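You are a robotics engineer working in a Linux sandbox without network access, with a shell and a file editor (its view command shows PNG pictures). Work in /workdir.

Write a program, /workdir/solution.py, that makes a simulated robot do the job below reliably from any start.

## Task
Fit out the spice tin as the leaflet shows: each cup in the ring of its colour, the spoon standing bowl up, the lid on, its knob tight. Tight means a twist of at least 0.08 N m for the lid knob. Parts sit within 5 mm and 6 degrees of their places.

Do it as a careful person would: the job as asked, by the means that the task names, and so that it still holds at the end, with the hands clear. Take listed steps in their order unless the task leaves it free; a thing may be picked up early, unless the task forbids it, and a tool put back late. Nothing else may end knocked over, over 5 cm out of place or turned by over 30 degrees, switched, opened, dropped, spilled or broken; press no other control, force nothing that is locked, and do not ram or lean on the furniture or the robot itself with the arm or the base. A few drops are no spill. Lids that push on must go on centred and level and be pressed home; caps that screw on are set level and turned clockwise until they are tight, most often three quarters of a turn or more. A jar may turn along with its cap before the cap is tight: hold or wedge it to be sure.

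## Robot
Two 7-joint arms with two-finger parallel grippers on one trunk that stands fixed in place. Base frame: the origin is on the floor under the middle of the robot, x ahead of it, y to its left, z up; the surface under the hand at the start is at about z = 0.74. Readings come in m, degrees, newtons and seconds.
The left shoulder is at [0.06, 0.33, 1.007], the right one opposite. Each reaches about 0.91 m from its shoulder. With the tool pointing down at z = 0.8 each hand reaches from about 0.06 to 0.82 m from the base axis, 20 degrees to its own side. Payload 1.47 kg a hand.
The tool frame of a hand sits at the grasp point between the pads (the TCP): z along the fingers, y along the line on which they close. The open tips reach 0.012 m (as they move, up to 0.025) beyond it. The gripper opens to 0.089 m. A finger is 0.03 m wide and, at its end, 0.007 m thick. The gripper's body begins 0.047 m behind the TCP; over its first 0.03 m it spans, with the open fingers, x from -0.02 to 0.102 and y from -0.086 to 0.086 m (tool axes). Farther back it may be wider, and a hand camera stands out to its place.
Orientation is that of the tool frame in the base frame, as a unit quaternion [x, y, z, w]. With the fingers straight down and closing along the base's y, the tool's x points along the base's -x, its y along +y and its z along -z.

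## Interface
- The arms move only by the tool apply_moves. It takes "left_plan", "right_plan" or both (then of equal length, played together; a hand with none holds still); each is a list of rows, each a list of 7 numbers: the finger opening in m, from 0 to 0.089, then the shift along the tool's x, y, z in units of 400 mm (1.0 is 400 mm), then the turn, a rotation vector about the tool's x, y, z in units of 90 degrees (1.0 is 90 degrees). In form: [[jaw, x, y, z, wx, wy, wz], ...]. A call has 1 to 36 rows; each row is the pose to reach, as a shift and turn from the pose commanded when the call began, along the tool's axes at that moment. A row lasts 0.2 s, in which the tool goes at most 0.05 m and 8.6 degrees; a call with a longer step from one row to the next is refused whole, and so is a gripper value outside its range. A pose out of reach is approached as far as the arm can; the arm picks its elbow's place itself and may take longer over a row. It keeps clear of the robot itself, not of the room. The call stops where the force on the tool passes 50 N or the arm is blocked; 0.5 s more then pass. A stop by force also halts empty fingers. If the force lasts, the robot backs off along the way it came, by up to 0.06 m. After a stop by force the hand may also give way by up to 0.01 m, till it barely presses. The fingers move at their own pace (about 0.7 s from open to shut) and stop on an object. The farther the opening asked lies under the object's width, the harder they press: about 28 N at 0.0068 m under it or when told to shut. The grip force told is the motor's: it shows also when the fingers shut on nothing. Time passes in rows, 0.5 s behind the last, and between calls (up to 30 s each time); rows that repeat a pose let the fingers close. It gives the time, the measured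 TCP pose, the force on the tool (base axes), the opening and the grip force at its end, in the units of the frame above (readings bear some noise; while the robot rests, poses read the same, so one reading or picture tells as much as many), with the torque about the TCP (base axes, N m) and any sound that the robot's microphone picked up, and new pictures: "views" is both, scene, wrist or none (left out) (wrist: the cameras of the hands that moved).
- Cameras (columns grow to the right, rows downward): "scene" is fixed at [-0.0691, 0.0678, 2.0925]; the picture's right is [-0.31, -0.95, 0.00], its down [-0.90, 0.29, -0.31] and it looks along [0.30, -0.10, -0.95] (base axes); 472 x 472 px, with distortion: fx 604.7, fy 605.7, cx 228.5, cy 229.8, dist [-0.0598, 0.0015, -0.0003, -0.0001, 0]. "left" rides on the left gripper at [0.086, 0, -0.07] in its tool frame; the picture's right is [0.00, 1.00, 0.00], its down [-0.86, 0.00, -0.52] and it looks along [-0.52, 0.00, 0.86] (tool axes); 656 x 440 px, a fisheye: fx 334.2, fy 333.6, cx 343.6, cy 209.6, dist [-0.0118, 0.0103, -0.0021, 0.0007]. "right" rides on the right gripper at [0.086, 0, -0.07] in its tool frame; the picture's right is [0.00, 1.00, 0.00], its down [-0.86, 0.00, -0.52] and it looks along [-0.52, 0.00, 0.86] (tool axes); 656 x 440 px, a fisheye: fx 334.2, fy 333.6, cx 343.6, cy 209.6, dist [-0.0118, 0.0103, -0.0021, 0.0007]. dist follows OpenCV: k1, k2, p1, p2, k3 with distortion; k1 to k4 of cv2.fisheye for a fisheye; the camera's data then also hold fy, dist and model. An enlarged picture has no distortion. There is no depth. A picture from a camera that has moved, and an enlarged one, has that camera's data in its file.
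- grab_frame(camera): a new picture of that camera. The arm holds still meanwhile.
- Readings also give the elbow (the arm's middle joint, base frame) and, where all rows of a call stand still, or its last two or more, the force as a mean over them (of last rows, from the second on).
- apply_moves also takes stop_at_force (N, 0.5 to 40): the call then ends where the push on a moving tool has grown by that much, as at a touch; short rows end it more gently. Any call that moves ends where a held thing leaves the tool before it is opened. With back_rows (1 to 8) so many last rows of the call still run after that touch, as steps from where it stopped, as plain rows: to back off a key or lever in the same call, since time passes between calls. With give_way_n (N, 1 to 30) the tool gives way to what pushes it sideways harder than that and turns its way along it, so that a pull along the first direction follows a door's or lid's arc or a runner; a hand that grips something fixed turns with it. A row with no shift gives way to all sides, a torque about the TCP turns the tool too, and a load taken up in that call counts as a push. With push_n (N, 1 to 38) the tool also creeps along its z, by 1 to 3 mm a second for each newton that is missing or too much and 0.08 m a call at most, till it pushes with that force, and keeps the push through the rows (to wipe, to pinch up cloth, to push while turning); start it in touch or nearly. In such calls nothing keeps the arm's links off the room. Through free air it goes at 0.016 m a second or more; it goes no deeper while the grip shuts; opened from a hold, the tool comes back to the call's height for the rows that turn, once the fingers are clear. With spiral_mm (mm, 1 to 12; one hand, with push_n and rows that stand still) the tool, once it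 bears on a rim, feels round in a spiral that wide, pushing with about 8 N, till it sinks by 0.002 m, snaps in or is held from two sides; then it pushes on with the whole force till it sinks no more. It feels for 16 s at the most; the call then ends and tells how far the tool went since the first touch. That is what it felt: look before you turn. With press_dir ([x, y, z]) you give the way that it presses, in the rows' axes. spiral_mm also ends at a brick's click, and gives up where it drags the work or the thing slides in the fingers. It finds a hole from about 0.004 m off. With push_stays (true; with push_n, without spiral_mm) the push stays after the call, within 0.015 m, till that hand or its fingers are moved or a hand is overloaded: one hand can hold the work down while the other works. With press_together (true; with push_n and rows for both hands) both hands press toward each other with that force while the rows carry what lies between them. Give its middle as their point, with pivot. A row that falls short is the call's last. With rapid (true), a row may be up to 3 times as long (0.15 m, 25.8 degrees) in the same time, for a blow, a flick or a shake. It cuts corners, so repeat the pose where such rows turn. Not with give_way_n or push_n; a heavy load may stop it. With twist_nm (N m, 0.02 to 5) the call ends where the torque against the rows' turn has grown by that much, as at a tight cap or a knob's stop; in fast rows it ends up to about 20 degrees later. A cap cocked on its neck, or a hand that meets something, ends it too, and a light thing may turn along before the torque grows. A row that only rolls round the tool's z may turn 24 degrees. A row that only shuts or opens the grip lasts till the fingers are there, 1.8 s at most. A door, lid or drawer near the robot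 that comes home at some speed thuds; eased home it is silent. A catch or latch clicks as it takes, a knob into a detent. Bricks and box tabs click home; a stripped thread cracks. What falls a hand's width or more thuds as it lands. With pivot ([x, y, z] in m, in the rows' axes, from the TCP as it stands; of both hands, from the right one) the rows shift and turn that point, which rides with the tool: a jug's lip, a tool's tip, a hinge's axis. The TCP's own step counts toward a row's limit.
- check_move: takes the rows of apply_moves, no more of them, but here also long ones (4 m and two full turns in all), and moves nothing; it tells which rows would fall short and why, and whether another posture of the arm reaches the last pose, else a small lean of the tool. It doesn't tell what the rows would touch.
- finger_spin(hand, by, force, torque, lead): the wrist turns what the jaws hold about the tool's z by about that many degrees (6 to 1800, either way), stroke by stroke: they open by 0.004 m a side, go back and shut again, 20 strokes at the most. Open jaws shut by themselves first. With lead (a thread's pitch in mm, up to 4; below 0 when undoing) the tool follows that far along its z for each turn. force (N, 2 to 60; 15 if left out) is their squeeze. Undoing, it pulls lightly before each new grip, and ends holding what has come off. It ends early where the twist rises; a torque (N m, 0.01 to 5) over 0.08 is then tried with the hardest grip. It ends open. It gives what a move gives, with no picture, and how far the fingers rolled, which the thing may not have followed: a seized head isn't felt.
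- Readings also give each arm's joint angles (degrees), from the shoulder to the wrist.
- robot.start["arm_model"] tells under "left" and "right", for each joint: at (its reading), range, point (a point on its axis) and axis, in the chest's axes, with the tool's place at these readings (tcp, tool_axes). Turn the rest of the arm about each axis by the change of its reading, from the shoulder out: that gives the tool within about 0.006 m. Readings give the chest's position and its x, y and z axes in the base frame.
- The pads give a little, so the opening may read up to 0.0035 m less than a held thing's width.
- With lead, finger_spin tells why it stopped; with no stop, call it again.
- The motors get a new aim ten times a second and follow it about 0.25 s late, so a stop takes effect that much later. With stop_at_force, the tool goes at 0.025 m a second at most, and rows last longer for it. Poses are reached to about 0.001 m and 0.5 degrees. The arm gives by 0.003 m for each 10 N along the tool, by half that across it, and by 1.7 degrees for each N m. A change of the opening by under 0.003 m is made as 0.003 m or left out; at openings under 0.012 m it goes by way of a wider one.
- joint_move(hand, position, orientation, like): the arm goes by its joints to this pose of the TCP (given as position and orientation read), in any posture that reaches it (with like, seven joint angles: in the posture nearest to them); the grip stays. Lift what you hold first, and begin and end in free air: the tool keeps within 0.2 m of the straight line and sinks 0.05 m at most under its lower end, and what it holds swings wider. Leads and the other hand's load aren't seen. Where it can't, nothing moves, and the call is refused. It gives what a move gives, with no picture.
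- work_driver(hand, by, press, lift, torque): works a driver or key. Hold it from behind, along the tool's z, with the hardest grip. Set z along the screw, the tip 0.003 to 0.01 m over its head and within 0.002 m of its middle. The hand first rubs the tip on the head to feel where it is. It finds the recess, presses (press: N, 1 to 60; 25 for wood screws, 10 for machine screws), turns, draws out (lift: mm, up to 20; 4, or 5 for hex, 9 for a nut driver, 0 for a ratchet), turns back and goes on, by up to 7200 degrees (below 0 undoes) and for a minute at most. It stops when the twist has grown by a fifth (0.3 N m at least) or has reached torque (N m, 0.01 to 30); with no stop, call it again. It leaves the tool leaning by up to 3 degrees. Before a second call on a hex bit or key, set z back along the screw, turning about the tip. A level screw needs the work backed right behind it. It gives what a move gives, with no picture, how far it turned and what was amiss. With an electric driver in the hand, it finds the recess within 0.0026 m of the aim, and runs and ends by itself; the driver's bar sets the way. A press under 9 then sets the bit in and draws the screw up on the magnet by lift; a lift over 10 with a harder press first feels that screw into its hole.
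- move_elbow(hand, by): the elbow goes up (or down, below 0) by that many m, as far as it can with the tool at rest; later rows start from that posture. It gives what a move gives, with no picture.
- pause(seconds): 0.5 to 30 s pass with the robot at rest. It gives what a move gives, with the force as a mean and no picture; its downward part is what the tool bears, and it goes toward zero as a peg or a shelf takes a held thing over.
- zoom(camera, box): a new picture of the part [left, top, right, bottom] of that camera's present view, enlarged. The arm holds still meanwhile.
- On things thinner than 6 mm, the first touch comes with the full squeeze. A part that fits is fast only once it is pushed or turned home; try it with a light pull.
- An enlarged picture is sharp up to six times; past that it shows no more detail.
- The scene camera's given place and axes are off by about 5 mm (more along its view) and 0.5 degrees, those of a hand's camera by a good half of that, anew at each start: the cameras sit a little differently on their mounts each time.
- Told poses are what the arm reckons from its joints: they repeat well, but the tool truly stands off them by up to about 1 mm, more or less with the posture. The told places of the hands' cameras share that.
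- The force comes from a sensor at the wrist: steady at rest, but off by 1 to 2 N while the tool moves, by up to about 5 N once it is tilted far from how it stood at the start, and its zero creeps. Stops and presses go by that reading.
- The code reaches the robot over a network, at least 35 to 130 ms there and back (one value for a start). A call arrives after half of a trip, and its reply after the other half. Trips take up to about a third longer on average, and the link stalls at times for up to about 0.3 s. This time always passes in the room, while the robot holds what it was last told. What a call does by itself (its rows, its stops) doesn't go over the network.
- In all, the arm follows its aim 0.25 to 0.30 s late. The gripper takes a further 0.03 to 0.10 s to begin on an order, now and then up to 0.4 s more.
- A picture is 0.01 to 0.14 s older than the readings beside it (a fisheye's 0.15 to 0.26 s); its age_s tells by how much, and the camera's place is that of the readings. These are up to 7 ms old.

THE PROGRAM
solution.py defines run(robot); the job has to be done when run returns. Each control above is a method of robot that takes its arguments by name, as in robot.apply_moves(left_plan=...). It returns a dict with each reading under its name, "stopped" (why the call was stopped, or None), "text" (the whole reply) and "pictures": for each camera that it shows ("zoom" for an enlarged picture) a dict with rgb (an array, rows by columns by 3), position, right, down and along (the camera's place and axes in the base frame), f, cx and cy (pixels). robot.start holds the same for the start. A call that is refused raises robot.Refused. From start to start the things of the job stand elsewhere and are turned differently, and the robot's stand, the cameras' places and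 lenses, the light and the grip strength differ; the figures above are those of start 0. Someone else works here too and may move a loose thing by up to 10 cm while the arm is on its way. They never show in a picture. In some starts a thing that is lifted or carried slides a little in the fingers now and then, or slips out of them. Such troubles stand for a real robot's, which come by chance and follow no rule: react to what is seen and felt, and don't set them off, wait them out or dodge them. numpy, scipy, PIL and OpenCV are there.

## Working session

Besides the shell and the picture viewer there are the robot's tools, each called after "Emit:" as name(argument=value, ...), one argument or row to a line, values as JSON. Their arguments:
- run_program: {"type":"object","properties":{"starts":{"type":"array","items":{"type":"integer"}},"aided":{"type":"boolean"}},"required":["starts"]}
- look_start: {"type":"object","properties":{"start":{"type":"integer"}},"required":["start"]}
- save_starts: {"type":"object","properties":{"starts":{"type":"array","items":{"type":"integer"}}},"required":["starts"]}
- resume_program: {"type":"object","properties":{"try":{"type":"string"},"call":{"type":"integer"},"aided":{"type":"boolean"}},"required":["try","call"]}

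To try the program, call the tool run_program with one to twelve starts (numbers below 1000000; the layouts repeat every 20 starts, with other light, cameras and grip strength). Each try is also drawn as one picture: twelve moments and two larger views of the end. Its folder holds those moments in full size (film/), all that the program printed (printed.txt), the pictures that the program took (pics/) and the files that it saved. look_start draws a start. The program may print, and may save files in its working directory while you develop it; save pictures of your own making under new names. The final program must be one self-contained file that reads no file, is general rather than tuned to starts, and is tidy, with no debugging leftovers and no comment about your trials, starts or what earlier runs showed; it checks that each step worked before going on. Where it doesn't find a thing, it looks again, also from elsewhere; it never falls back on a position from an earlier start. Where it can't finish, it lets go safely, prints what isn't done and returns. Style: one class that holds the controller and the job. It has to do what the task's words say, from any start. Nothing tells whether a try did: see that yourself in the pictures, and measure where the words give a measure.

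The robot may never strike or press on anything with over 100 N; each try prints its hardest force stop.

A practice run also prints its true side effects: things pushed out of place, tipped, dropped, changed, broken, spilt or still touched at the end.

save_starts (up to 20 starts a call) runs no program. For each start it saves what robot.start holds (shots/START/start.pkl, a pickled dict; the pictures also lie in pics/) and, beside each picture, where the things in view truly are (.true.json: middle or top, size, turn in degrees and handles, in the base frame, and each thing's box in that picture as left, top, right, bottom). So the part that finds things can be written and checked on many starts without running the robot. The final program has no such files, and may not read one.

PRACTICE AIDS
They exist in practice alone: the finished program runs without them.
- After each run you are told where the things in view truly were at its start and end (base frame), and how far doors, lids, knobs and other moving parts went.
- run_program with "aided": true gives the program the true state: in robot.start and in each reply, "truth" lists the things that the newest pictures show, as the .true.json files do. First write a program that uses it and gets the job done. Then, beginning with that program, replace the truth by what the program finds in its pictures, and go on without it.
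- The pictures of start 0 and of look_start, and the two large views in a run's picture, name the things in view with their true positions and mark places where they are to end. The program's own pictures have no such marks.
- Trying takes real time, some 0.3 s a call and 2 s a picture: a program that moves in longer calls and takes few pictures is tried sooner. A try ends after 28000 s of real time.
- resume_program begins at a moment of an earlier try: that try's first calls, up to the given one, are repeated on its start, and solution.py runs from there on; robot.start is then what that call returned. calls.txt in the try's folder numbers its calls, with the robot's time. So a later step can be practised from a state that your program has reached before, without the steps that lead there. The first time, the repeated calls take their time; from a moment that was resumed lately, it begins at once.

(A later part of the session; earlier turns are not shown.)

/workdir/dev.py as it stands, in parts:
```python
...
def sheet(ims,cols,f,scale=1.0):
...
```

Emit:
run_program(
  starts=[452,453,454,455,456,457,458,459,460,461,462,463],
)

```text
start 452: the program ran to its end; ended at 487 s after 288 calls; force stops 0; side effects: none; picture: runs/054_start452/film.png
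truly, at the start (base frame, m): cup frame middle [0.606, 0.23, 0.757], turned -90.0 degrees; turmeric cup middle [0.391, -0.213, 0.769], turned -68.0 degrees; chilli cup middle [0.428, 0.101, 0.771], turned -6.0 degrees; cardamom cup middle [0.42, -0.322, 0.771], turned -38.0 degrees; salt cup middle [0.43, 0.331, 0.771], turned 162.0 degrees; peppercorn cup middle [0.452, 0.018, 0.771], turned 27.0 degrees; masala cup middle [0.444, 0.166, 0.771], turned -90.0 degrees; clove cup middle [0.444, -0.098, 0.771], turned -90.0 degrees; spice spoon middle [0.511, -0.135, 0.777], turned -90.0 degrees; spice tin lid middle [0.606, -0.255, 0.763], turned -90.0 degrees; lid knob middle [0.511, 0.118, 0.763], turned -90.0 degrees; spice board middle [0.556, -0.01, 0.751], turned -90.0 degrees; spice tin middle [0.606, -0.01, 0.78], turned -90.0 degrees
truly, at the end (base frame, m): cup frame middle [0.607, -0.011, 0.76], turned -90.0 degrees; turmeric cup middle [0.607, -0.011, 0.774], turned -67.0 degrees; chilli cup middle [0.658, -0.04, 0.774], turned -6.0 degrees; cardamom cup middle [0.66, 0.02, 0.774], turned -41.0 degrees; salt cup middle [0.607, 0.05, 0.774], turned 162.0 degrees; peppercorn cup middle [0.555, 0.019, 0.774], turned 27.0 degrees; masala cup middle [0.555, -0.041, 0.774], turned -121.0 degrees; clove cup middle [0.607, -0.07, 0.774], turned -104.0 degrees; spice spoon middle [0.569, -0.077, 0.78], turned -90.0 degrees; spice tin lid middle [0.607, -0.011, 0.813], turned -87.0 degrees; lid knob middle [0.607, -0.011, 0.829], turned 65.0 degrees
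The spice tin is fitted out.

start 453: the program ran to its end; ended at 675 s after 373 calls; force stops 0; side effects: none; picture: runs/054_start453/film.png
truly, at the start (base frame, m): cup frame middle [0.556, 0.28, 0.757], turned -90.0 degrees; turmeric cup middle [0.394, -0.136, 0.771], turned -90.0 degrees; chilli cup middle [0.394, 0.128, 0.771], turned -90.0 degrees; cardamom cup middle [0.373, -0.219, 0.771], turned 147.0 degrees; salt cup middle [0.373, 0.33, 0.771], turned -18.0 degrees; peppercorn cup middle [0.394, 0.04, 0.771], turned -90.0 degrees; masala cup middle [0.382, 0.242, 0.771], turned -156.0 degrees; clove cup middle [0.394, -0.048, 0.771], turned -90.0 degrees; spice spoon middle [0.461, -0.085, 0.777], turned -90.0 degrees; spice tin lid middle [0.552, -0.234, 0.763], turned -94.0 degrees; lid knob middle [0.461, 0.168, 0.763], turned -90.0 degrees; spice tin middle [0.556, 0.04, 0.78], turned -90.0 degrees; spice board middle [0.506, 0.04, 0.751], turned -90.0 degrees; spice tin leaflet middle [0.827, 0.02, 0.873], turned -76.0 degrees; yellow napkin middle [0.676, 0.565, 0.756], its own corners [[0.716, 0.6, 0.741], [0.76, 0.497, 0.75], [0.682, 0.436, 0.741], [0.543, 0.673, 0.741]], 34% lying open
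truly, at the end (base frame, m): cup frame middle [0.556, 0.04, 0.76], turned -90.0 degrees; turmeric cup middle [0.555, 0.041, 0.774], turned -90.0 degrees; chilli cup middle [0.607, 0.011, 0.774], turned -60.0 degrees; cardamom cup middle [0.608, 0.07, 0.774], turned 147.0 degrees; salt cup middle [0.555, 0.099, 0.774], turned -158.0 degrees; peppercorn cup middle [0.505, 0.07, 0.774], turned -91.0 degrees; masala cup middle [0.504, 0.011, 0.774], turned -157.0 degrees; clove cup middle [0.556, -0.02, 0.774], turned -105.0 degrees; spice spoon middle [0.517, -0.026, 0.78], turned -90.0 degrees; spice tin lid middle [0.557, 0.039, 0.813], turned -92.0 degrees; lid knob middle [0.557, 0.039, 0.829], turned 62.0 degrees
Step 'white': it has slipped out of the fingers.
Step 'white': the left arm was stopped: stopped in row 1 (left hand): the held thing left the tool; the commanded pose is now the measured one.
The spice tin is fitted out.

start 454: the program ran to its end; ended at 478 s after 288 calls; force stops 0; side effects: none; picture: runs/054_start454/film.png
truly, at the start (base frame, m): cup frame middle [0.556, 0.18, 0.757], turned -90.0 degrees; turmeric cup middle [0.383, -0.402, 0.771], turned -102.0 degrees; chilli cup middle [0.361, 0.198, 0.771], turned -83.0 degrees; cardamom cup middle [0.394, -0.324, 0.771], turned -90.0 degrees; salt cup middle [0.39, 0.281, 0.771], turned -149.0 degrees; peppercorn cup middle [0.394, -0.06, 0.771], turned -90.0 degrees; masala cup middle [0.363, 0.125, 0.771], turned 24.0 degrees; clove cup middle [0.379, -0.221, 0.771], turned 86.0 degrees; spice spoon middle [0.461, -0.185, 0.777], turned -90.0 degrees; spice tin lid middle [0.556, -0.305, 0.763], turned -90.0 degrees; lid knob middle [0.461, 0.068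, 0.763], turned -90.0 degrees; spice board middle [0.506, -0.06, 0.751], turned -90.0 degrees; spice tin middle [0.556, -0.06, 0.78], turned -90.0 degrees; yellow napkin middle [0.676, 0.465, 0.756], its own corners [[0.716, 0.5, 0.741], [0.76, 0.397, 0.75], [0.682, 0.336, 0.741], [0.543, 0.573, 0.741]], 34% lying open
truly, at the end (base frame, m): cup frame middle [0.556, -0.059, 0.76], turned -90.0 degrees; turmeric cup middle [0.556, -0.06, 0.774], turned -103.0 degrees; chilli cup middle [0.607, -0.089, 0.774], turned -82.0 degrees; cardamom cup middle [0.609, -0.029, 0.774], turned -90.0 degrees; salt cup middle [0.556, 0.002, 0.774], turned -150.0 degrees; peppercorn cup middle [0.504, -0.03, 0.774], turned -90.0 degrees; masala cup middle [0.504, -0.09, 0.774], turned -6.0 degrees; clove cup middle [0.556, -0.119, 0.774], turned 86.0 degrees; spice spoon middle [0.518, -0.124, 0.78], turned -90.0 degrees; spice tin lid middle [0.557, -0.06, 0.813], turned -87.0 degrees; lid knob middle [0.557, -0.06, 0.829], turned 110.0 degrees
The spice tin is fitted out.

start 455: the program ran to its end; ended at 503 s after 311 calls; force stops 0; side effects: none; picture: runs/054_start455/film.png
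truly, at the start (base frame, m): cup frame middle [0.506, 0.13, 0.757], turned -90.0 degrees; turmeric cup middle [0.344, -0.286, 0.771], turned -90.0 degrees; chilli cup middle [0.327, -0.033, 0.771], turned 52.0 degrees; cardamom cup middle [0.29, -0.379, 0.768], turned 25.0 degrees; salt cup middle [0.306, 0.208, 0.771], turned 171.0 degrees; peppercorn cup middle [0.344, -0.11, 0.771], turned -90.0 degrees; masala cup middle [0.292, 0.068, 0.769], turned 102.0 degrees; clove cup middle [0.326, -0.192, 0.771], turned 42.0 degrees; spice spoon middle [0.411, -0.235, 0.777], turned -90.0 degrees; spice tin lid middle [0.506, -0.355, 0.763], turned -90.0 degrees; lid knob middle [0.375, 0.08, 0.763], turned 110.0 degrees; spice tin middle [0.506, -0.11, 0.78], turned -90.0 degrees; spice board middle [0.456, -0.11, 0.751], turned -90.0 degrees; yellow napkin middle [0.626, 0.415, 0.756], its own corners [[0.667, 0.45, 0.741], [0.71, 0.347, 0.75], [0.633, 0.286, 0.741], [0.494, 0.522, 0.741]], 34% lying open
truly, at the end (base frame, m): cup frame middle [0.507, -0.11, 0.76], turned -91.0 degrees; turmeric cup middle [0.507, -0.109, 0.774], turned -90.0 degrees; chilli cup middle [0.559, -0.141, 0.774], turned 67.0 degrees; cardamom cup middle [0.56, -0.081, 0.774], turned -82.0 degrees; salt cup middle [0.507, -0.05, 0.774], turned 171.0 degrees; peppercorn cup middle [0.454, -0.079, 0.774], turned -90.0 degrees; masala cup middle [0.454, -0.14, 0.774], turned 103.0 degrees; clove cup middle [0.506, -0.17, 0.774], turned 42.0 degrees; spice spoon middle [0.468, -0.175, 0.78], turned -91.0 degrees; spice tin lid middle [0.507, -0.109, 0.813], turned -89.0 degrees; lid knob middle [0.507, -0.109, 0.829], turned -67.0 degrees; yellow napkin middle [0.626, 0.415, 0.756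], its own corners [[0.667, 0.45, 0.741], [0.71, 0.347, 0.75], [0.633, 0.286, 0.741], [0.494, 0.522, 0.741]], 34% lying open
The spice tin is fitted out.

start 456: the program ran to its end; ended at 560 s after 342 calls; force stops 0; side effects: none; picture: runs/054_start456/film.png
truly, at the start (base frame, m): cup frame middle [0.444, 0.197, 0.757], turned 6.0 degrees; turmeric cup middle [0.294, -0.338, 0.771], turned -4.0 degrees; chilli cup middle [0.294, 0.078, 0.771], turned -90.0 degrees; cardamom cup middle [0.317, -0.224, 0.771], turned 178.0 degrees; salt cup middle [0.239, 0.241, 0.768], turned -127.0 degrees; peppercorn cup middle [0.261, -0.021, 0.771], turned -123.0 degrees; masala cup middle [0.294, 0.166, 0.771], turned -90.0 degrees; clove cup middle [0.253, -0.115, 0.771], turned 117.0 degrees; spice spoon middle [0.361, -0.135, 0.777], turned -90.0 degrees; spice tin lid middle [0.456, -0.255, 0.763], turned -90.0 degrees; lid knob middle [0.26, 0.339, 0.763], turned 153.0 degrees; spice tin middle [0.456, -0.01, 0.78], turned -90.0 degrees; spice board middle [0.406, -0.01, 0.751], turned -90.0 degrees; spice tin leaflet middle [0.714, -0.12, 0.873], turned -99.0 degrees; yellow napkin middle [0.576, 0.515, 0.756], its own corners [[0.617, 0.55, 0.741], [0.66, 0.447, 0.75], [0.583, 0.386, 0.741], [0.444, 0.622, 0.741]], 34% lying open
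truly, at the end (base frame, m): cup frame middle [0.457, -0.01, 0.76], turned -90.0 degrees; turmeric cup middle [0.457, -0.01, 0.774], turned -4.0 degrees; chilli cup middle [0.509, -0.041, 0.774], turned -97.0 degrees; cardamom cup middle [0.51, 0.021, 0.774], turned 178.0 degrees; salt cup middle [0.457, 0.05, 0.774], turned -119.0 degrees; peppercorn cup middle [0.406, 0.019, 0.774], turned -122.0 degrees; masala cup middle [0.405, -0.04, 0.774], turned -105.0 degrees; clove cup middle [0.457, -0.07, 0.774], turned 116.0 degrees; spice spoon middle [0.419, -0.076, 0.78], turned -90.0 degrees; spice tin lid middle [0.457, -0.011, 0.813], turned -86.0 degrees; lid knob middle [0.457, -0.011, 0.829], turned -34.0 degrees
Step 'white': it has slipped out of the fingers.
Step 'white': the left arm was stopped: stopped in row 1 (left hand): the held thing left the tool; the commanded pose is now the measured one.
The spice tin is fitted out.

start 457: the program ran to its end; ended at 767 s after 419 calls; force stops 0; side effects: none; picture: runs/054_start457/film.png
truly, at the start (base frame, m): cup frame middle [0.556, 0.18, 0.757], turned -90.0 degrees; turmeric cup middle [0.394, -0.236, 0.771], turned -90.0 degrees; chilli cup middle [0.394, 0.028, 0.771], turned -90.0 degrees; cardamom cup middle [0.409, -0.358, 0.771], turned 127.0 degrees; salt cup middle [0.423, 0.208, 0.771], turned -5.0 degrees; peppercorn cup middle [0.394, -0.06, 0.771], turned -90.0 degrees; masala cup middle [0.394, 0.116, 0.771], turned -90.0 degrees; clove cup middle [0.353, -0.14, 0.771], turned 180.0 degrees; spice spoon middle [0.461, -0.185, 0.777], turned -90.0 degrees; spice tin lid middle [0.556, -0.305, 0.763], turned -90.0 degrees; lid knob middle [0.461,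 0.068, 0.763], turned -90.0 degrees; spice tin middle [0.556, -0.06, 0.78], turned -90.0 degrees; spice board middle [0.506, -0.06, 0.751], turned -90.0 degrees; spice tin leaflet middle [0.824, 0.005, 0.873], turned -90.0 degrees
truly, at the end (base frame, m): cup frame middle [0.557, -0.06, 0.76], turned -90.0 degrees; turmeric cup middle [0.557, -0.059, 0.774], turned -90.0 degrees; chilli cup middle [0.609, -0.089, 0.774], turned -60.0 degrees; cardamom cup middle [0.61, -0.03, 0.774], turned 127.0 degrees; salt cup middle [0.557, 0.0, 0.774], turned -19.0 degrees; peppercorn cup middle [0.505, -0.03, 0.774], turned -90.0 degrees; masala cup middle [0.505, -0.089, 0.774], turned -105.0 degrees; clove cup middle [0.557, -0.118, 0.774], turned 180.0 degrees; spice spoon middle [0.519, -0.126, 0.78], turned -90.0 degrees; spice tin lid middle [0.558, -0.06, 0.813], turned -88.0 degrees; lid knob middle [0.558, -0.06, 0.829], turned 119.0 degrees
Step 'white': the left arm was stopped: stopped in row 8 (left hand): the held thing left the tool; the commanded pose is now the measured one.
Step 'spoon': it has slipped out of the fingers.
Step 'spoon': the right arm was stopped: stopped in row 1 (right hand): the held thing left the tool; the commanded pose is now the measured one.
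The spice tin is fitted out.

start 458: the program ran to its end; ended at 573 s after 332 calls; force stops 0; side effects: none; picture: runs/054_start458/film.png
truly, at the start (base frame, m): cup frame middle [0.506, 0.13, 0.757], turned -90.0 degrees; turmeric cup middle [0.333, -0.245, 0.771], turned -156.0 degrees; chilli cup middle [0.344, -0.022, 0.771], turned -90.0 degrees; cardamom cup middle [0.31, -0.426, 0.771], turned 75.0 degrees; salt cup middle [0.375, 0.189, 0.771], turned 49.0 degrees; peppercorn cup middle [0.344, -0.11, 0.771], turned -90.0 degrees; masala cup middle [0.344, 0.066, 0.771], turned -90.0 degrees; clove cup middle [0.341, -0.354, 0.771], turned -167.0 degrees; spice spoon middle [0.411, -0.235, 0.777], turned -90.0 degrees; spice tin lid middle [0.506, -0.355, 0.763], turned -90.0 degrees; lid knob middle [0.411, 0.018, 0.763], turned -90.0 degrees; spice tin middle [0.506, -0.11, 0.78], turned -90.0 degrees; spice board middle [0.456, -0.11, 0.751], turned -90.0 degrees; yellow napkin middle [0.626, 0.415, 0.756], its own corners [[0.666, 0.45, 0.741], [0.71, 0.347, 0.75], [0.632, 0.286, 0.741], [0.493, 0.523, 0.741]], 34% lying open; spice tin leaflet middle [0.812, -0.062, 0.873], turned -106.0 degrees
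truly, at the end (base frame, m): cup frame middle [0.507, -0.11, 0.76], turned -89.0 degrees; turmeric cup middle [0.507, -0.11, 0.774], turned -156.0 degrees; chilli cup middle [0.559, -0.14, 0.774], turned -79.0 degrees; cardamom cup middle [0.558, -0.079, 0.774], turned 74.0 degrees; salt cup middle [0.507, -0.049, 0.774], turned 49.0 degrees; peppercorn cup middle [0.455, -0.08, 0.774], turned -90.0 degrees; masala cup middle [0.455, -0.139, 0.774], turned -105.0 degrees; clove cup middle [0.508, -0.169, 0.774], turned -168.0 degrees; spice spoon middle [0.469, -0.176, 0.78], turned -90.0 degrees; spice tin lid middle [0.508, -0.109, 0.813], turned -88.0 degrees; lid knob middle [0.508, -0.109, 0.829], turned 108.0 degrees; yellow napkin middle [0.626, 0.415, 0.756], its own corners [[0.666, 0.45, 0.741], [0.71, 0.347, 0.75], [0.632, 0.286, 0.741], [0.493, 0.523, 0.741]], 34% lying open
Step 'frame': frame is not where it should be.
Step 'red': the right arm was stopped: stopped in row 12 (right hand): the held thing left the tool; the commanded pose is now the measured one.
The spice tin is fitted out.

start 459: the program ran to its end; ended at 654 s after 385 calls; force stops 0; side effects: none; picture: runs/054_start459/film.png
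truly, at the start (base frame, m): cup frame middle [0.563, 0.057, 0.757], turned -176.0 degrees; turmeric cup middle [0.398, -0.381, 0.771], turned 140.0 degrees; chilli cup middle [0.394, -0.072, 0.771], turned -90.0 degrees; cardamom cup middle [0.368, -0.508, 0.771], turned 146.0 degrees; salt cup middle [0.394, 0.176, 0.771], turned 165.0 degrees; peppercorn cup middle [0.379, -0.185, 0.771], turned 174.0 degrees; masala cup middle [0.353, 0.095, 0.771], turned 102.0 degrees; clove cup middle [0.398, -0.262, 0.771], turned 29.0 degrees; spice spoon middle [0.461, -0.285, 0.777], turned -90.0 degrees; spice tin lid middle [0.556, -0.405, 0.763], turned -90.0 degrees; lid knob middle [0.43, 0.084, 0.763], turned -106.0 degrees; yellow napkin middle [0.676, 0.365, 0.756], its own corners [[0.716, 0.4, 0.741], [0.76, 0.297, 0.75], [0.682, 0.236, 0.741], [0.543, 0.473, 0.741]], 34% lying open; spice tin middle [0.556, -0.16, 0.78], turned -90.0 degrees; spice board middle [0.506, -0.16, 0.751], turned -90.0 degrees
truly, at the end (base frame, m): cup frame middle [0.556, -0.159, 0.76], turned -91.0 degrees; turmeric cup middle [0.557, -0.158, 0.774], turned 138.0 degrees; chilli cup middle [0.609, -0.189, 0.774], turned -89.0 degrees; cardamom cup middle [0.608, -0.13, 0.774], turned 146.0 degrees; salt cup middle [0.558, -0.1, 0.774], turned 165.0 degrees; peppercorn cup middle [0.505, -0.128, 0.774], turned 174.0 degrees; masala cup middle [0.503, -0.189, 0.774], turned 102.0 degrees; clove cup middle [0.557, -0.219, 0.774], turned -1.0 degrees; spice spoon middle [0.518, -0.225, 0.78], turned -91.0 degrees; spice tin lid middle [0.558, -0.16, 0.813], turned -89.0 degrees; lid knob middle [0.558, -0.16, 0.829], turned 79.0 degrees
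Step 'white': the right arm was stopped: stopped in row 3 (right hand): the held thing left the tool; the commanded pose is now the measured one.
Step 'white': the right arm was stopped: stopped in row 4 (right hand): the held thing left the tool; the commanded pose is now the measured one.
Step 'green': green is not found.
The spice tin is fitted out.

start 460: the program ran to its end; ended at 602 s after 354 calls; force stops 0; side effects: none; picture: runs/054_start460/film.png
truly, at the start (base frame, m): cup frame middle [0.456, 0.18, 0.757], turned -90.0 degrees; turmeric cup middle [0.253, -0.25, 0.771], turned 149.0 degrees; chilli cup middle [0.301, 0.078, 0.771], turned -93.0 degrees; cardamom cup middle [0.285, -0.39, 0.771], turned 126.0 degrees; salt cup middle [0.261, 0.246, 0.771], turned 64.0 degrees; peppercorn cup middle [0.277, -0.045, 0.771], turned -178.0 degrees; masala cup middle [0.282, 0.16, 0.771], turned 97.0 degrees; clove cup middle [0.276, -0.154, 0.771], turned 74.0 degrees; spice spoon middle [0.361, -0.185, 0.777], turned -90.0 degrees; spice tin lid middle [0.449, -0.317, 0.763], turned -176.0 degrees; lid knob middle [0.361, 0.068, 0.763], turned -90.0 degrees; spice tin middle [0.456, -0.06, 0.78], turned -90.0 degrees; yellow napkin middle [0.576, 0.465, 0.756], its own corners [[0.617, 0.5, 0.741], [0.66, 0.397, 0.75], [0.583, 0.336, 0.741], [0.444, 0.572, 0.741]], 34% lying open; spice board middle [0.406, -0.06, 0.751], turned -90.0 degrees; spice tin leaflet middle [0.73, -0.104, 0.873], turned -99.0 degrees
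truly, at the end (base frame, m): cup frame middle [0.457, -0.059, 0.76], turned -90.0 degrees; turmeric cup middle [0.457, -0.06, 0.774], turned 150.0 degrees; chilli cup middle [0.508, -0.089, 0.774], turned -98.0 degrees; cardamom cup middle [0.509, -0.03, 0.774], turned 125.0 degrees; salt cup middle [0.456, 0.0, 0.774], turned 68.0 degrees; peppercorn cup middle [0.404, -0.03, 0.774], turned -164.0 degrees; masala cup middle [0.404, -0.09, 0.774], turned 96.0 degrees; clove cup middle [0.457, -0.12, 0.774], turned 75.0 degrees; spice spoon middle [0.419, -0.125, 0.78], turned -90.0 degrees; spice tin lid middle [0.457, -0.059, 0.813], turned -173.0 degrees; lid knob middle [0.457, -0.059, 0.829], turned 97.0 degrees; yellow napkin middle [0.576, 0.465, 0.756], its own corners [[0.617, 0.5, 0.741], [0.66, 0.397, 0.75], [0.583, 0.336, 0.741], [0.444, 0.572, 0.741]], 34% lying open
Step 'orange': orange is not where it should be.
Step 'brown': the right arm was stopped: stopped in row 2 (right hand): the held thing left the tool; the commanded pose is now the measured one.
The spice tin is fitted out.

start 461: the program ran to its end; ended at 531 s after 316 calls; force stops 0; side effects: none; picture: runs/054_start461/film.png
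truly, at the start (base frame, m): cup frame middle [0.556, 0.08, 0.757], turned -90.0 degrees; turmeric cup middle [0.341, -0.323, 0.769], turned 20.0 degrees; chilli cup middle [0.357, -0.069, 0.771], turned -161.0 degrees; cardamom cup middle [0.364, -0.414, 0.771], turned -7.0 degrees; salt cup middle [0.357, 0.168, 0.771], turned -87.0 degrees; peppercorn cup middle [0.394, -0.16, 0.771], turned -90.0 degrees; masala cup middle [0.387, 0.01, 0.771], turned -166.0 degrees; clove cup middle [0.394, -0.248, 0.771], turned -90.0 degrees; spice spoon middle [0.461, -0.285, 0.777], turned -90.0 degrees; spice tin lid middle [0.556, -0.405, 0.763], turned -90.0 degrees; lid knob middle [0.461, -0.032, 0.763], turned -90.0 degrees; spice board middle [0.506, -0.16, 0.751], turned -90.0 degrees; spice tin middle [0.556, -0.16, 0.78], turned -90.0 degrees; yellow napkin middle [0.676, 0.365, 0.756], its own corners [[0.716, 0.4, 0.741], [0.76, 0.297, 0.75], [0.682, 0.236, 0.741], [0.543, 0.473, 0.741]], 34% lying open
truly, at the end (base frame, m): cup frame middle [0.557, -0.159, 0.76], turned -89.0 degrees; salt cup middle [0.556, -0.099, 0.774], turned -87.0 degrees; masala cup middle [0.505, -0.189, 0.774], turned -166.0 degrees; clove cup middle [0.557, -0.219, 0.774], turned -105.0 degrees; spice spoon middle [0.52, -0.226, 0.78], turned -90.0 degrees
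Step 'frame': frame is not where it should be.
The spice tin is fitted out.

start 462: the program ran to its end; ended at 544 s after 314 calls; force stops 0; side effects: none; picture: runs/054_start462/film.png
truly, at the start (base frame, m): cup frame middle [0.556, 0.08, 0.757], turned -90.0 degrees; turmeric cup middle [0.377, -0.354, 0.771], turned -4.0 degrees; chilli cup middle [0.394, -0.072, 0.771], turned -90.0 degrees; cardamom cup middle [0.36, -0.471, 0.771], turned 165.0 degrees; salt cup middle [0.424, 0.057, 0.771], turned 48.0 degrees; peppercorn cup middle [0.37, -0.162, 0.771], turned -113.0 degrees; masala cup middle [0.34, 0.014, 0.768], turned -90.0 degrees; clove cup middle [0.394, -0.248, 0.771], turned -90.0 degrees; spice spoon middle [0.461, -0.285, 0.777], turned -90.0 degrees; spice tin lid middle [0.556, -0.405, 0.763], turned -90.0 degrees; lid knob middle [0.461, -0.032, 0.763], turned -90.0 degrees; spice tin middle [0.556, -0.16, 0.78], turned -90.0 degrees; spice board middle [0.506, -0.16, 0.751], turned -90.0 degrees; yellow napkin middle [0.676, 0.365, 0.756], its own corners [[0.717, 0.4, 0.741], [0.76, 0.297, 0.75], [0.683, 0.236, 0.741], [0.544, 0.472, 0.741]], 34% lying open
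truly, at the end (base frame, m): cup frame middle [0.558, -0.16, 0.76], turned -90.0 degrees; turmeric cup middle [0.557, -0.159, 0.774], turned -4.0 degrees; chilli cup middle [0.61, -0.19, 0.774], turned -105.0 degrees; cardamom cup middle [0.611, -0.13, 0.774], turned 165.0 degrees; masala cup middle [0.506, -0.189, 0.774], turned -90.0 degrees; clove cup middle [0.557, -0.219, 0.774], turned -90.0 degrees; spice spoon middle [0.52, -0.225, 0.78], turned -90.0 degrees; spice tin lid middle [0.558, -0.16, 0.813], turned -88.0 degrees; lid knob middle [0.558, -0.16, 0.829], turned 95.0 degrees
Step 'spoon': holder is not found.
The spice tin is fitted out.

start 463: the program ran to its end; ended at 479 s after 287 calls; force stops 0; side effects: none; picture: runs/054_start463/film.png
truly, at the start (base frame, m): cup frame middle [0.465, 0.164, 0.757], turned -112.0 degrees; turmeric cup middle [0.276, -0.286, 0.771], turned 1.0 degrees; chilli cup middle [0.259, -0.02, 0.771], turned 36.0 degrees; cardamom cup middle [0.294, -0.374, 0.771], turned -90.0 degrees; salt cup middle [0.253, 0.176, 0.771], turned -59.0 degrees; peppercorn cup middle [0.253, -0.108, 0.771], turned 89.0 degrees; masala cup middle [0.242, 0.084, 0.769], turned 73.0 degrees; clove cup middle [0.294, -0.198, 0.771], turned -90.0 degrees; spice spoon middle [0.361, -0.235, 0.777], turned -90.0 degrees; spice tin lid middle [0.456, -0.355, 0.763], turned -90.0 degrees; lid knob middle [0.361, 0.018, 0.763], turned -90.0 degrees; spice tin middle [0.456, -0.11, 0.78], turned -90.0 degrees; spice board middle [0.406, -0.11, 0.751], turned -90.0 degrees; spice tin leaflet middle [0.754, -0.146, 0.873], turned -70.0 degrees; yellow napkin middle [0.576, 0.415, 0.756], its own corners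 [[0.617, 0.45, 0.741], [0.66, 0.347, 0.75], [0.583, 0.286, 0.741], [0.444, 0.522, 0.741]], 34% lying open
truly, at the end (base frame, m): cup frame middle [0.457, -0.11, 0.76], turned -90.0 degrees; turmeric cup middle [0.457, -0.109, 0.774], turned 1.0 degrees; chilli cup middle [0.509, -0.139, 0.774], turned 51.0 degrees; cardamom cup middle [0.508, -0.079, 0.774], turned -90.0 degrees; salt cup middle [0.457, -0.049, 0.774], turned -60.0 degrees; peppercorn cup middle [0.406, -0.08, 0.774], turned 88.0 degrees; masala cup middle [0.405, -0.139, 0.774], turned 72.0 degrees; clove cup middle [0.457, -0.169, 0.774], turned -105.0 degrees; spice spoon middle [0.419, -0.176, 0.78], turned -91.0 degrees; spice tin lid middle [0.458, -0.109, 0.813], turned -88.0 degrees; lid knob middle [0.458, -0.109, 0.829], turned 106.0 degrees; yellow napkin middle [0.576, 0.415, 0.756], its own corners [[0.617, 0.45, 0.741], [0.66, 0.347, 0.75], [0.583, 0.286, 0.741], [0.444, 0.522, 0.741]], 34% lying open
The spice tin is fitted out.
```

View /workdir/runs/054_start461/film.png

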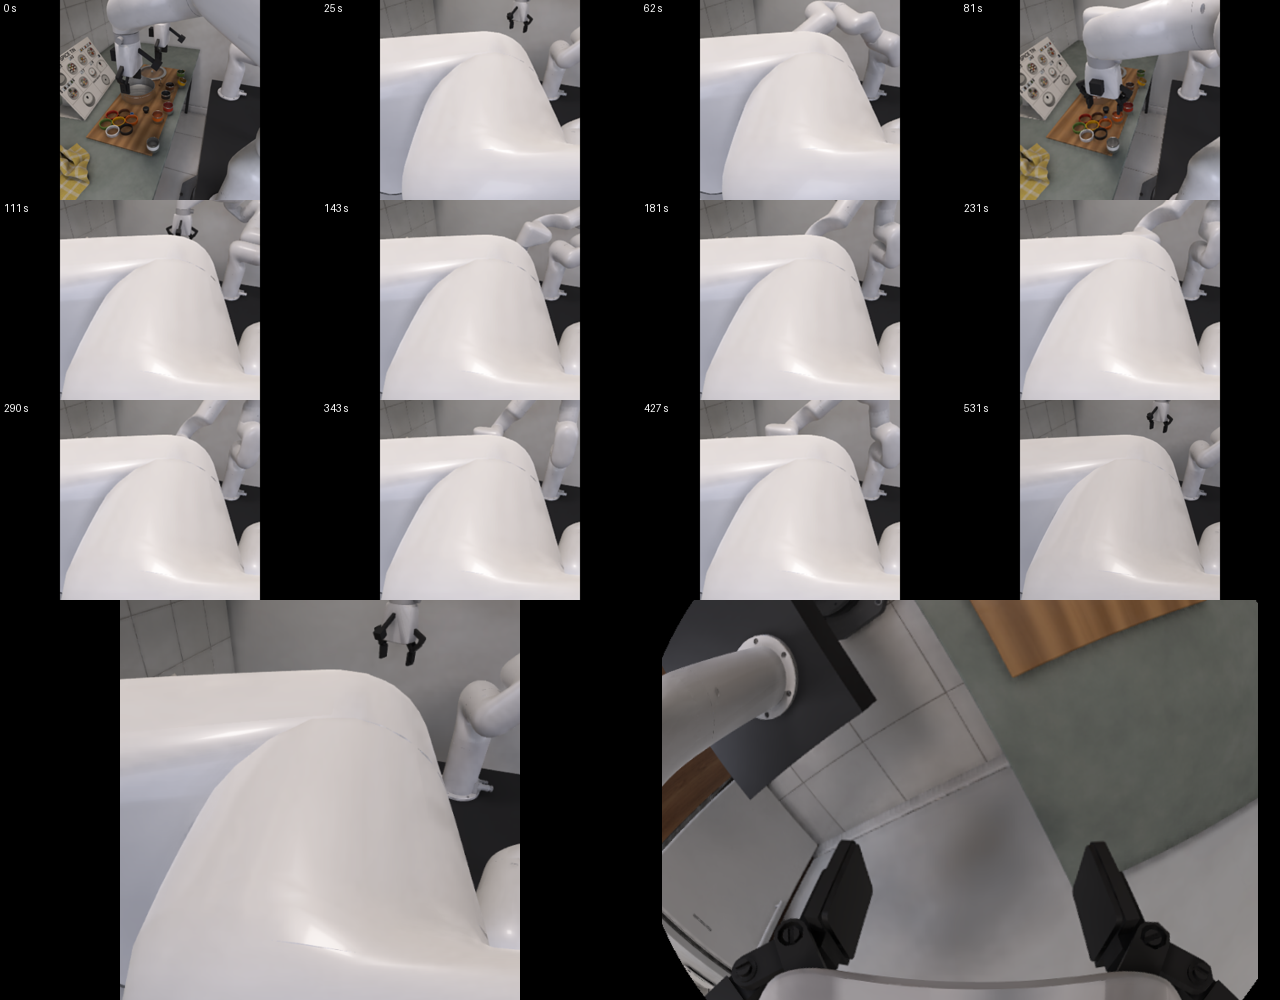

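```bash
cd /workdir; ls runs/054_start461 runs/054_start461/film; ls runs/054_start461/pics | tail -16; ls runs/054_start462/pics | tail -16; tail -12 runs/054_start461/calls.txt | cut -c1-260
```

```text
runs/054_start461:
calls.txt
film
film.png
pics
printed.txt
solution.py

runs/054_start461/film:
00_0s.png
01_25s.png
02_62s.png
03_81s.png
04_111s.png
05_143s.png
06_181s.png
07_231s.png
08_290s.png
09_343s.png
10_427s.png
11_531s.png
269_right.json
269_right.png
274_right.json
274_right.png
283_right.json
283_right.png
286_right.json
286_right.png
288_right.json
288_right.png
290_right.json
290_right.png
297_right.json
297_right.png
355_right.json
355_right.png
267_right.json
267_right.png
272_right.json
272_right.png
280_right.json
280_right.png
283_right.json
283_right.png
285_right.json
285_right.png
287_right.json
287_right.png
294_right.json
294_right.png
354_right.json
354_right.png
305 514.4 s apply_moves
306 515.8 s apply_moves
307 517.2 s apply_moves
308 518.6 s apply_moves
309 520.0 s apply_moves
310 521.4 s apply_moves
311 523.2 s apply_moves
312 524.5 s apply_moves
313 525.7 s apply_moves
314 525.8 s grab_frame
315 529.2 s apply_moves
316 530.8 s joint_move
```

```bash
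cd /workdir && cat > t61.py <<'EOF'
from dev import *
ims=[]
for run in sys.argv[1:]:
    fs=sorted(glob.glob(f'runs/{run}/pics/*.png'))
    for f in (fs[-7],fs[-1]):
        im=cv2.imread(f)[:,:,::-1].copy(); cv2.putText(im,run[4:]+' '+f.split('/')[-1],(5,20),0,.6,(255,255,0),2); ims.append(im)
sheet(ims,2,'v.png')
EOF
python3 t61.py 054_start461 054_start462
```

```text
(no output)
```

View /workdir/v.png

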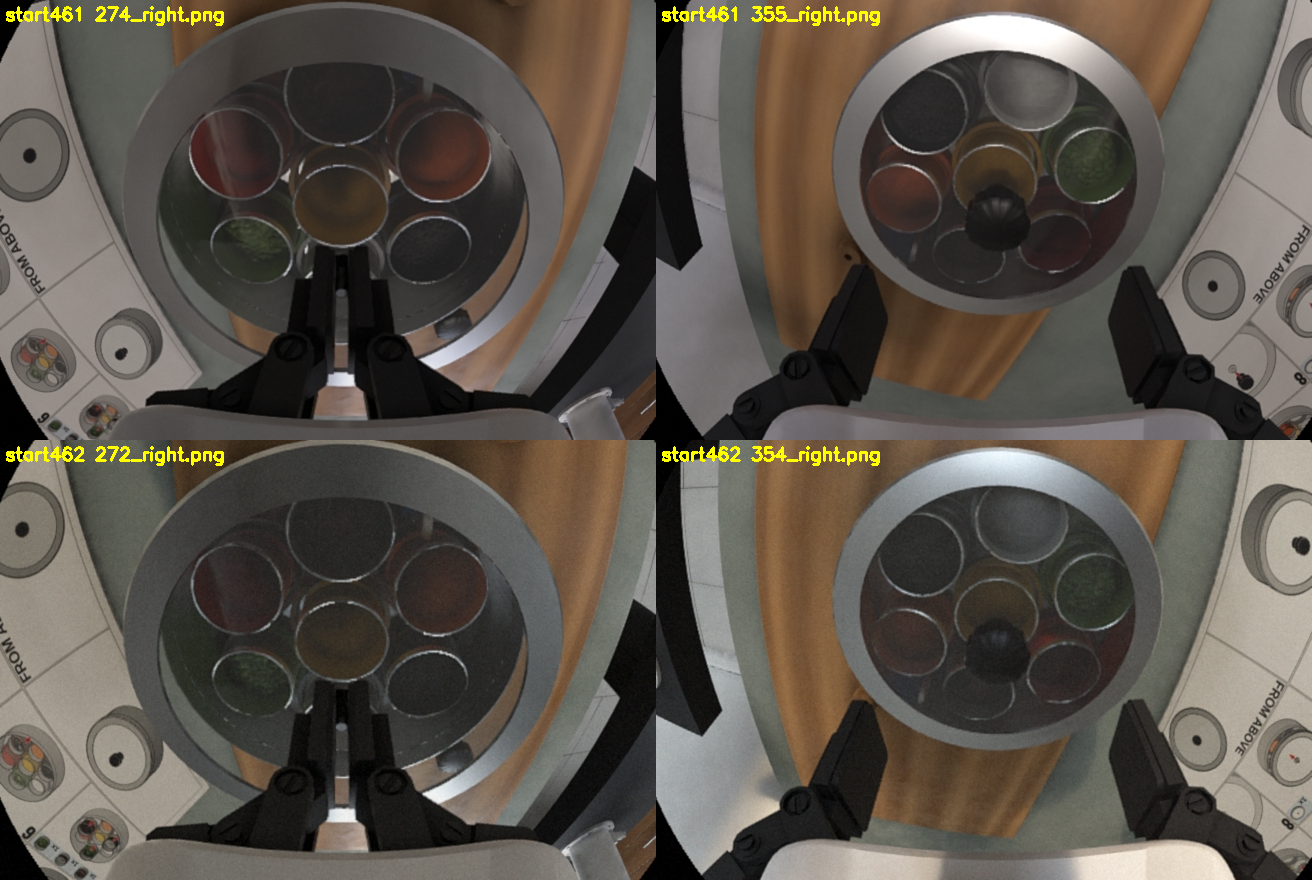

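```bash
cd /workdir; cmp solution.py final_v8.py
```

```text
(no output)
```

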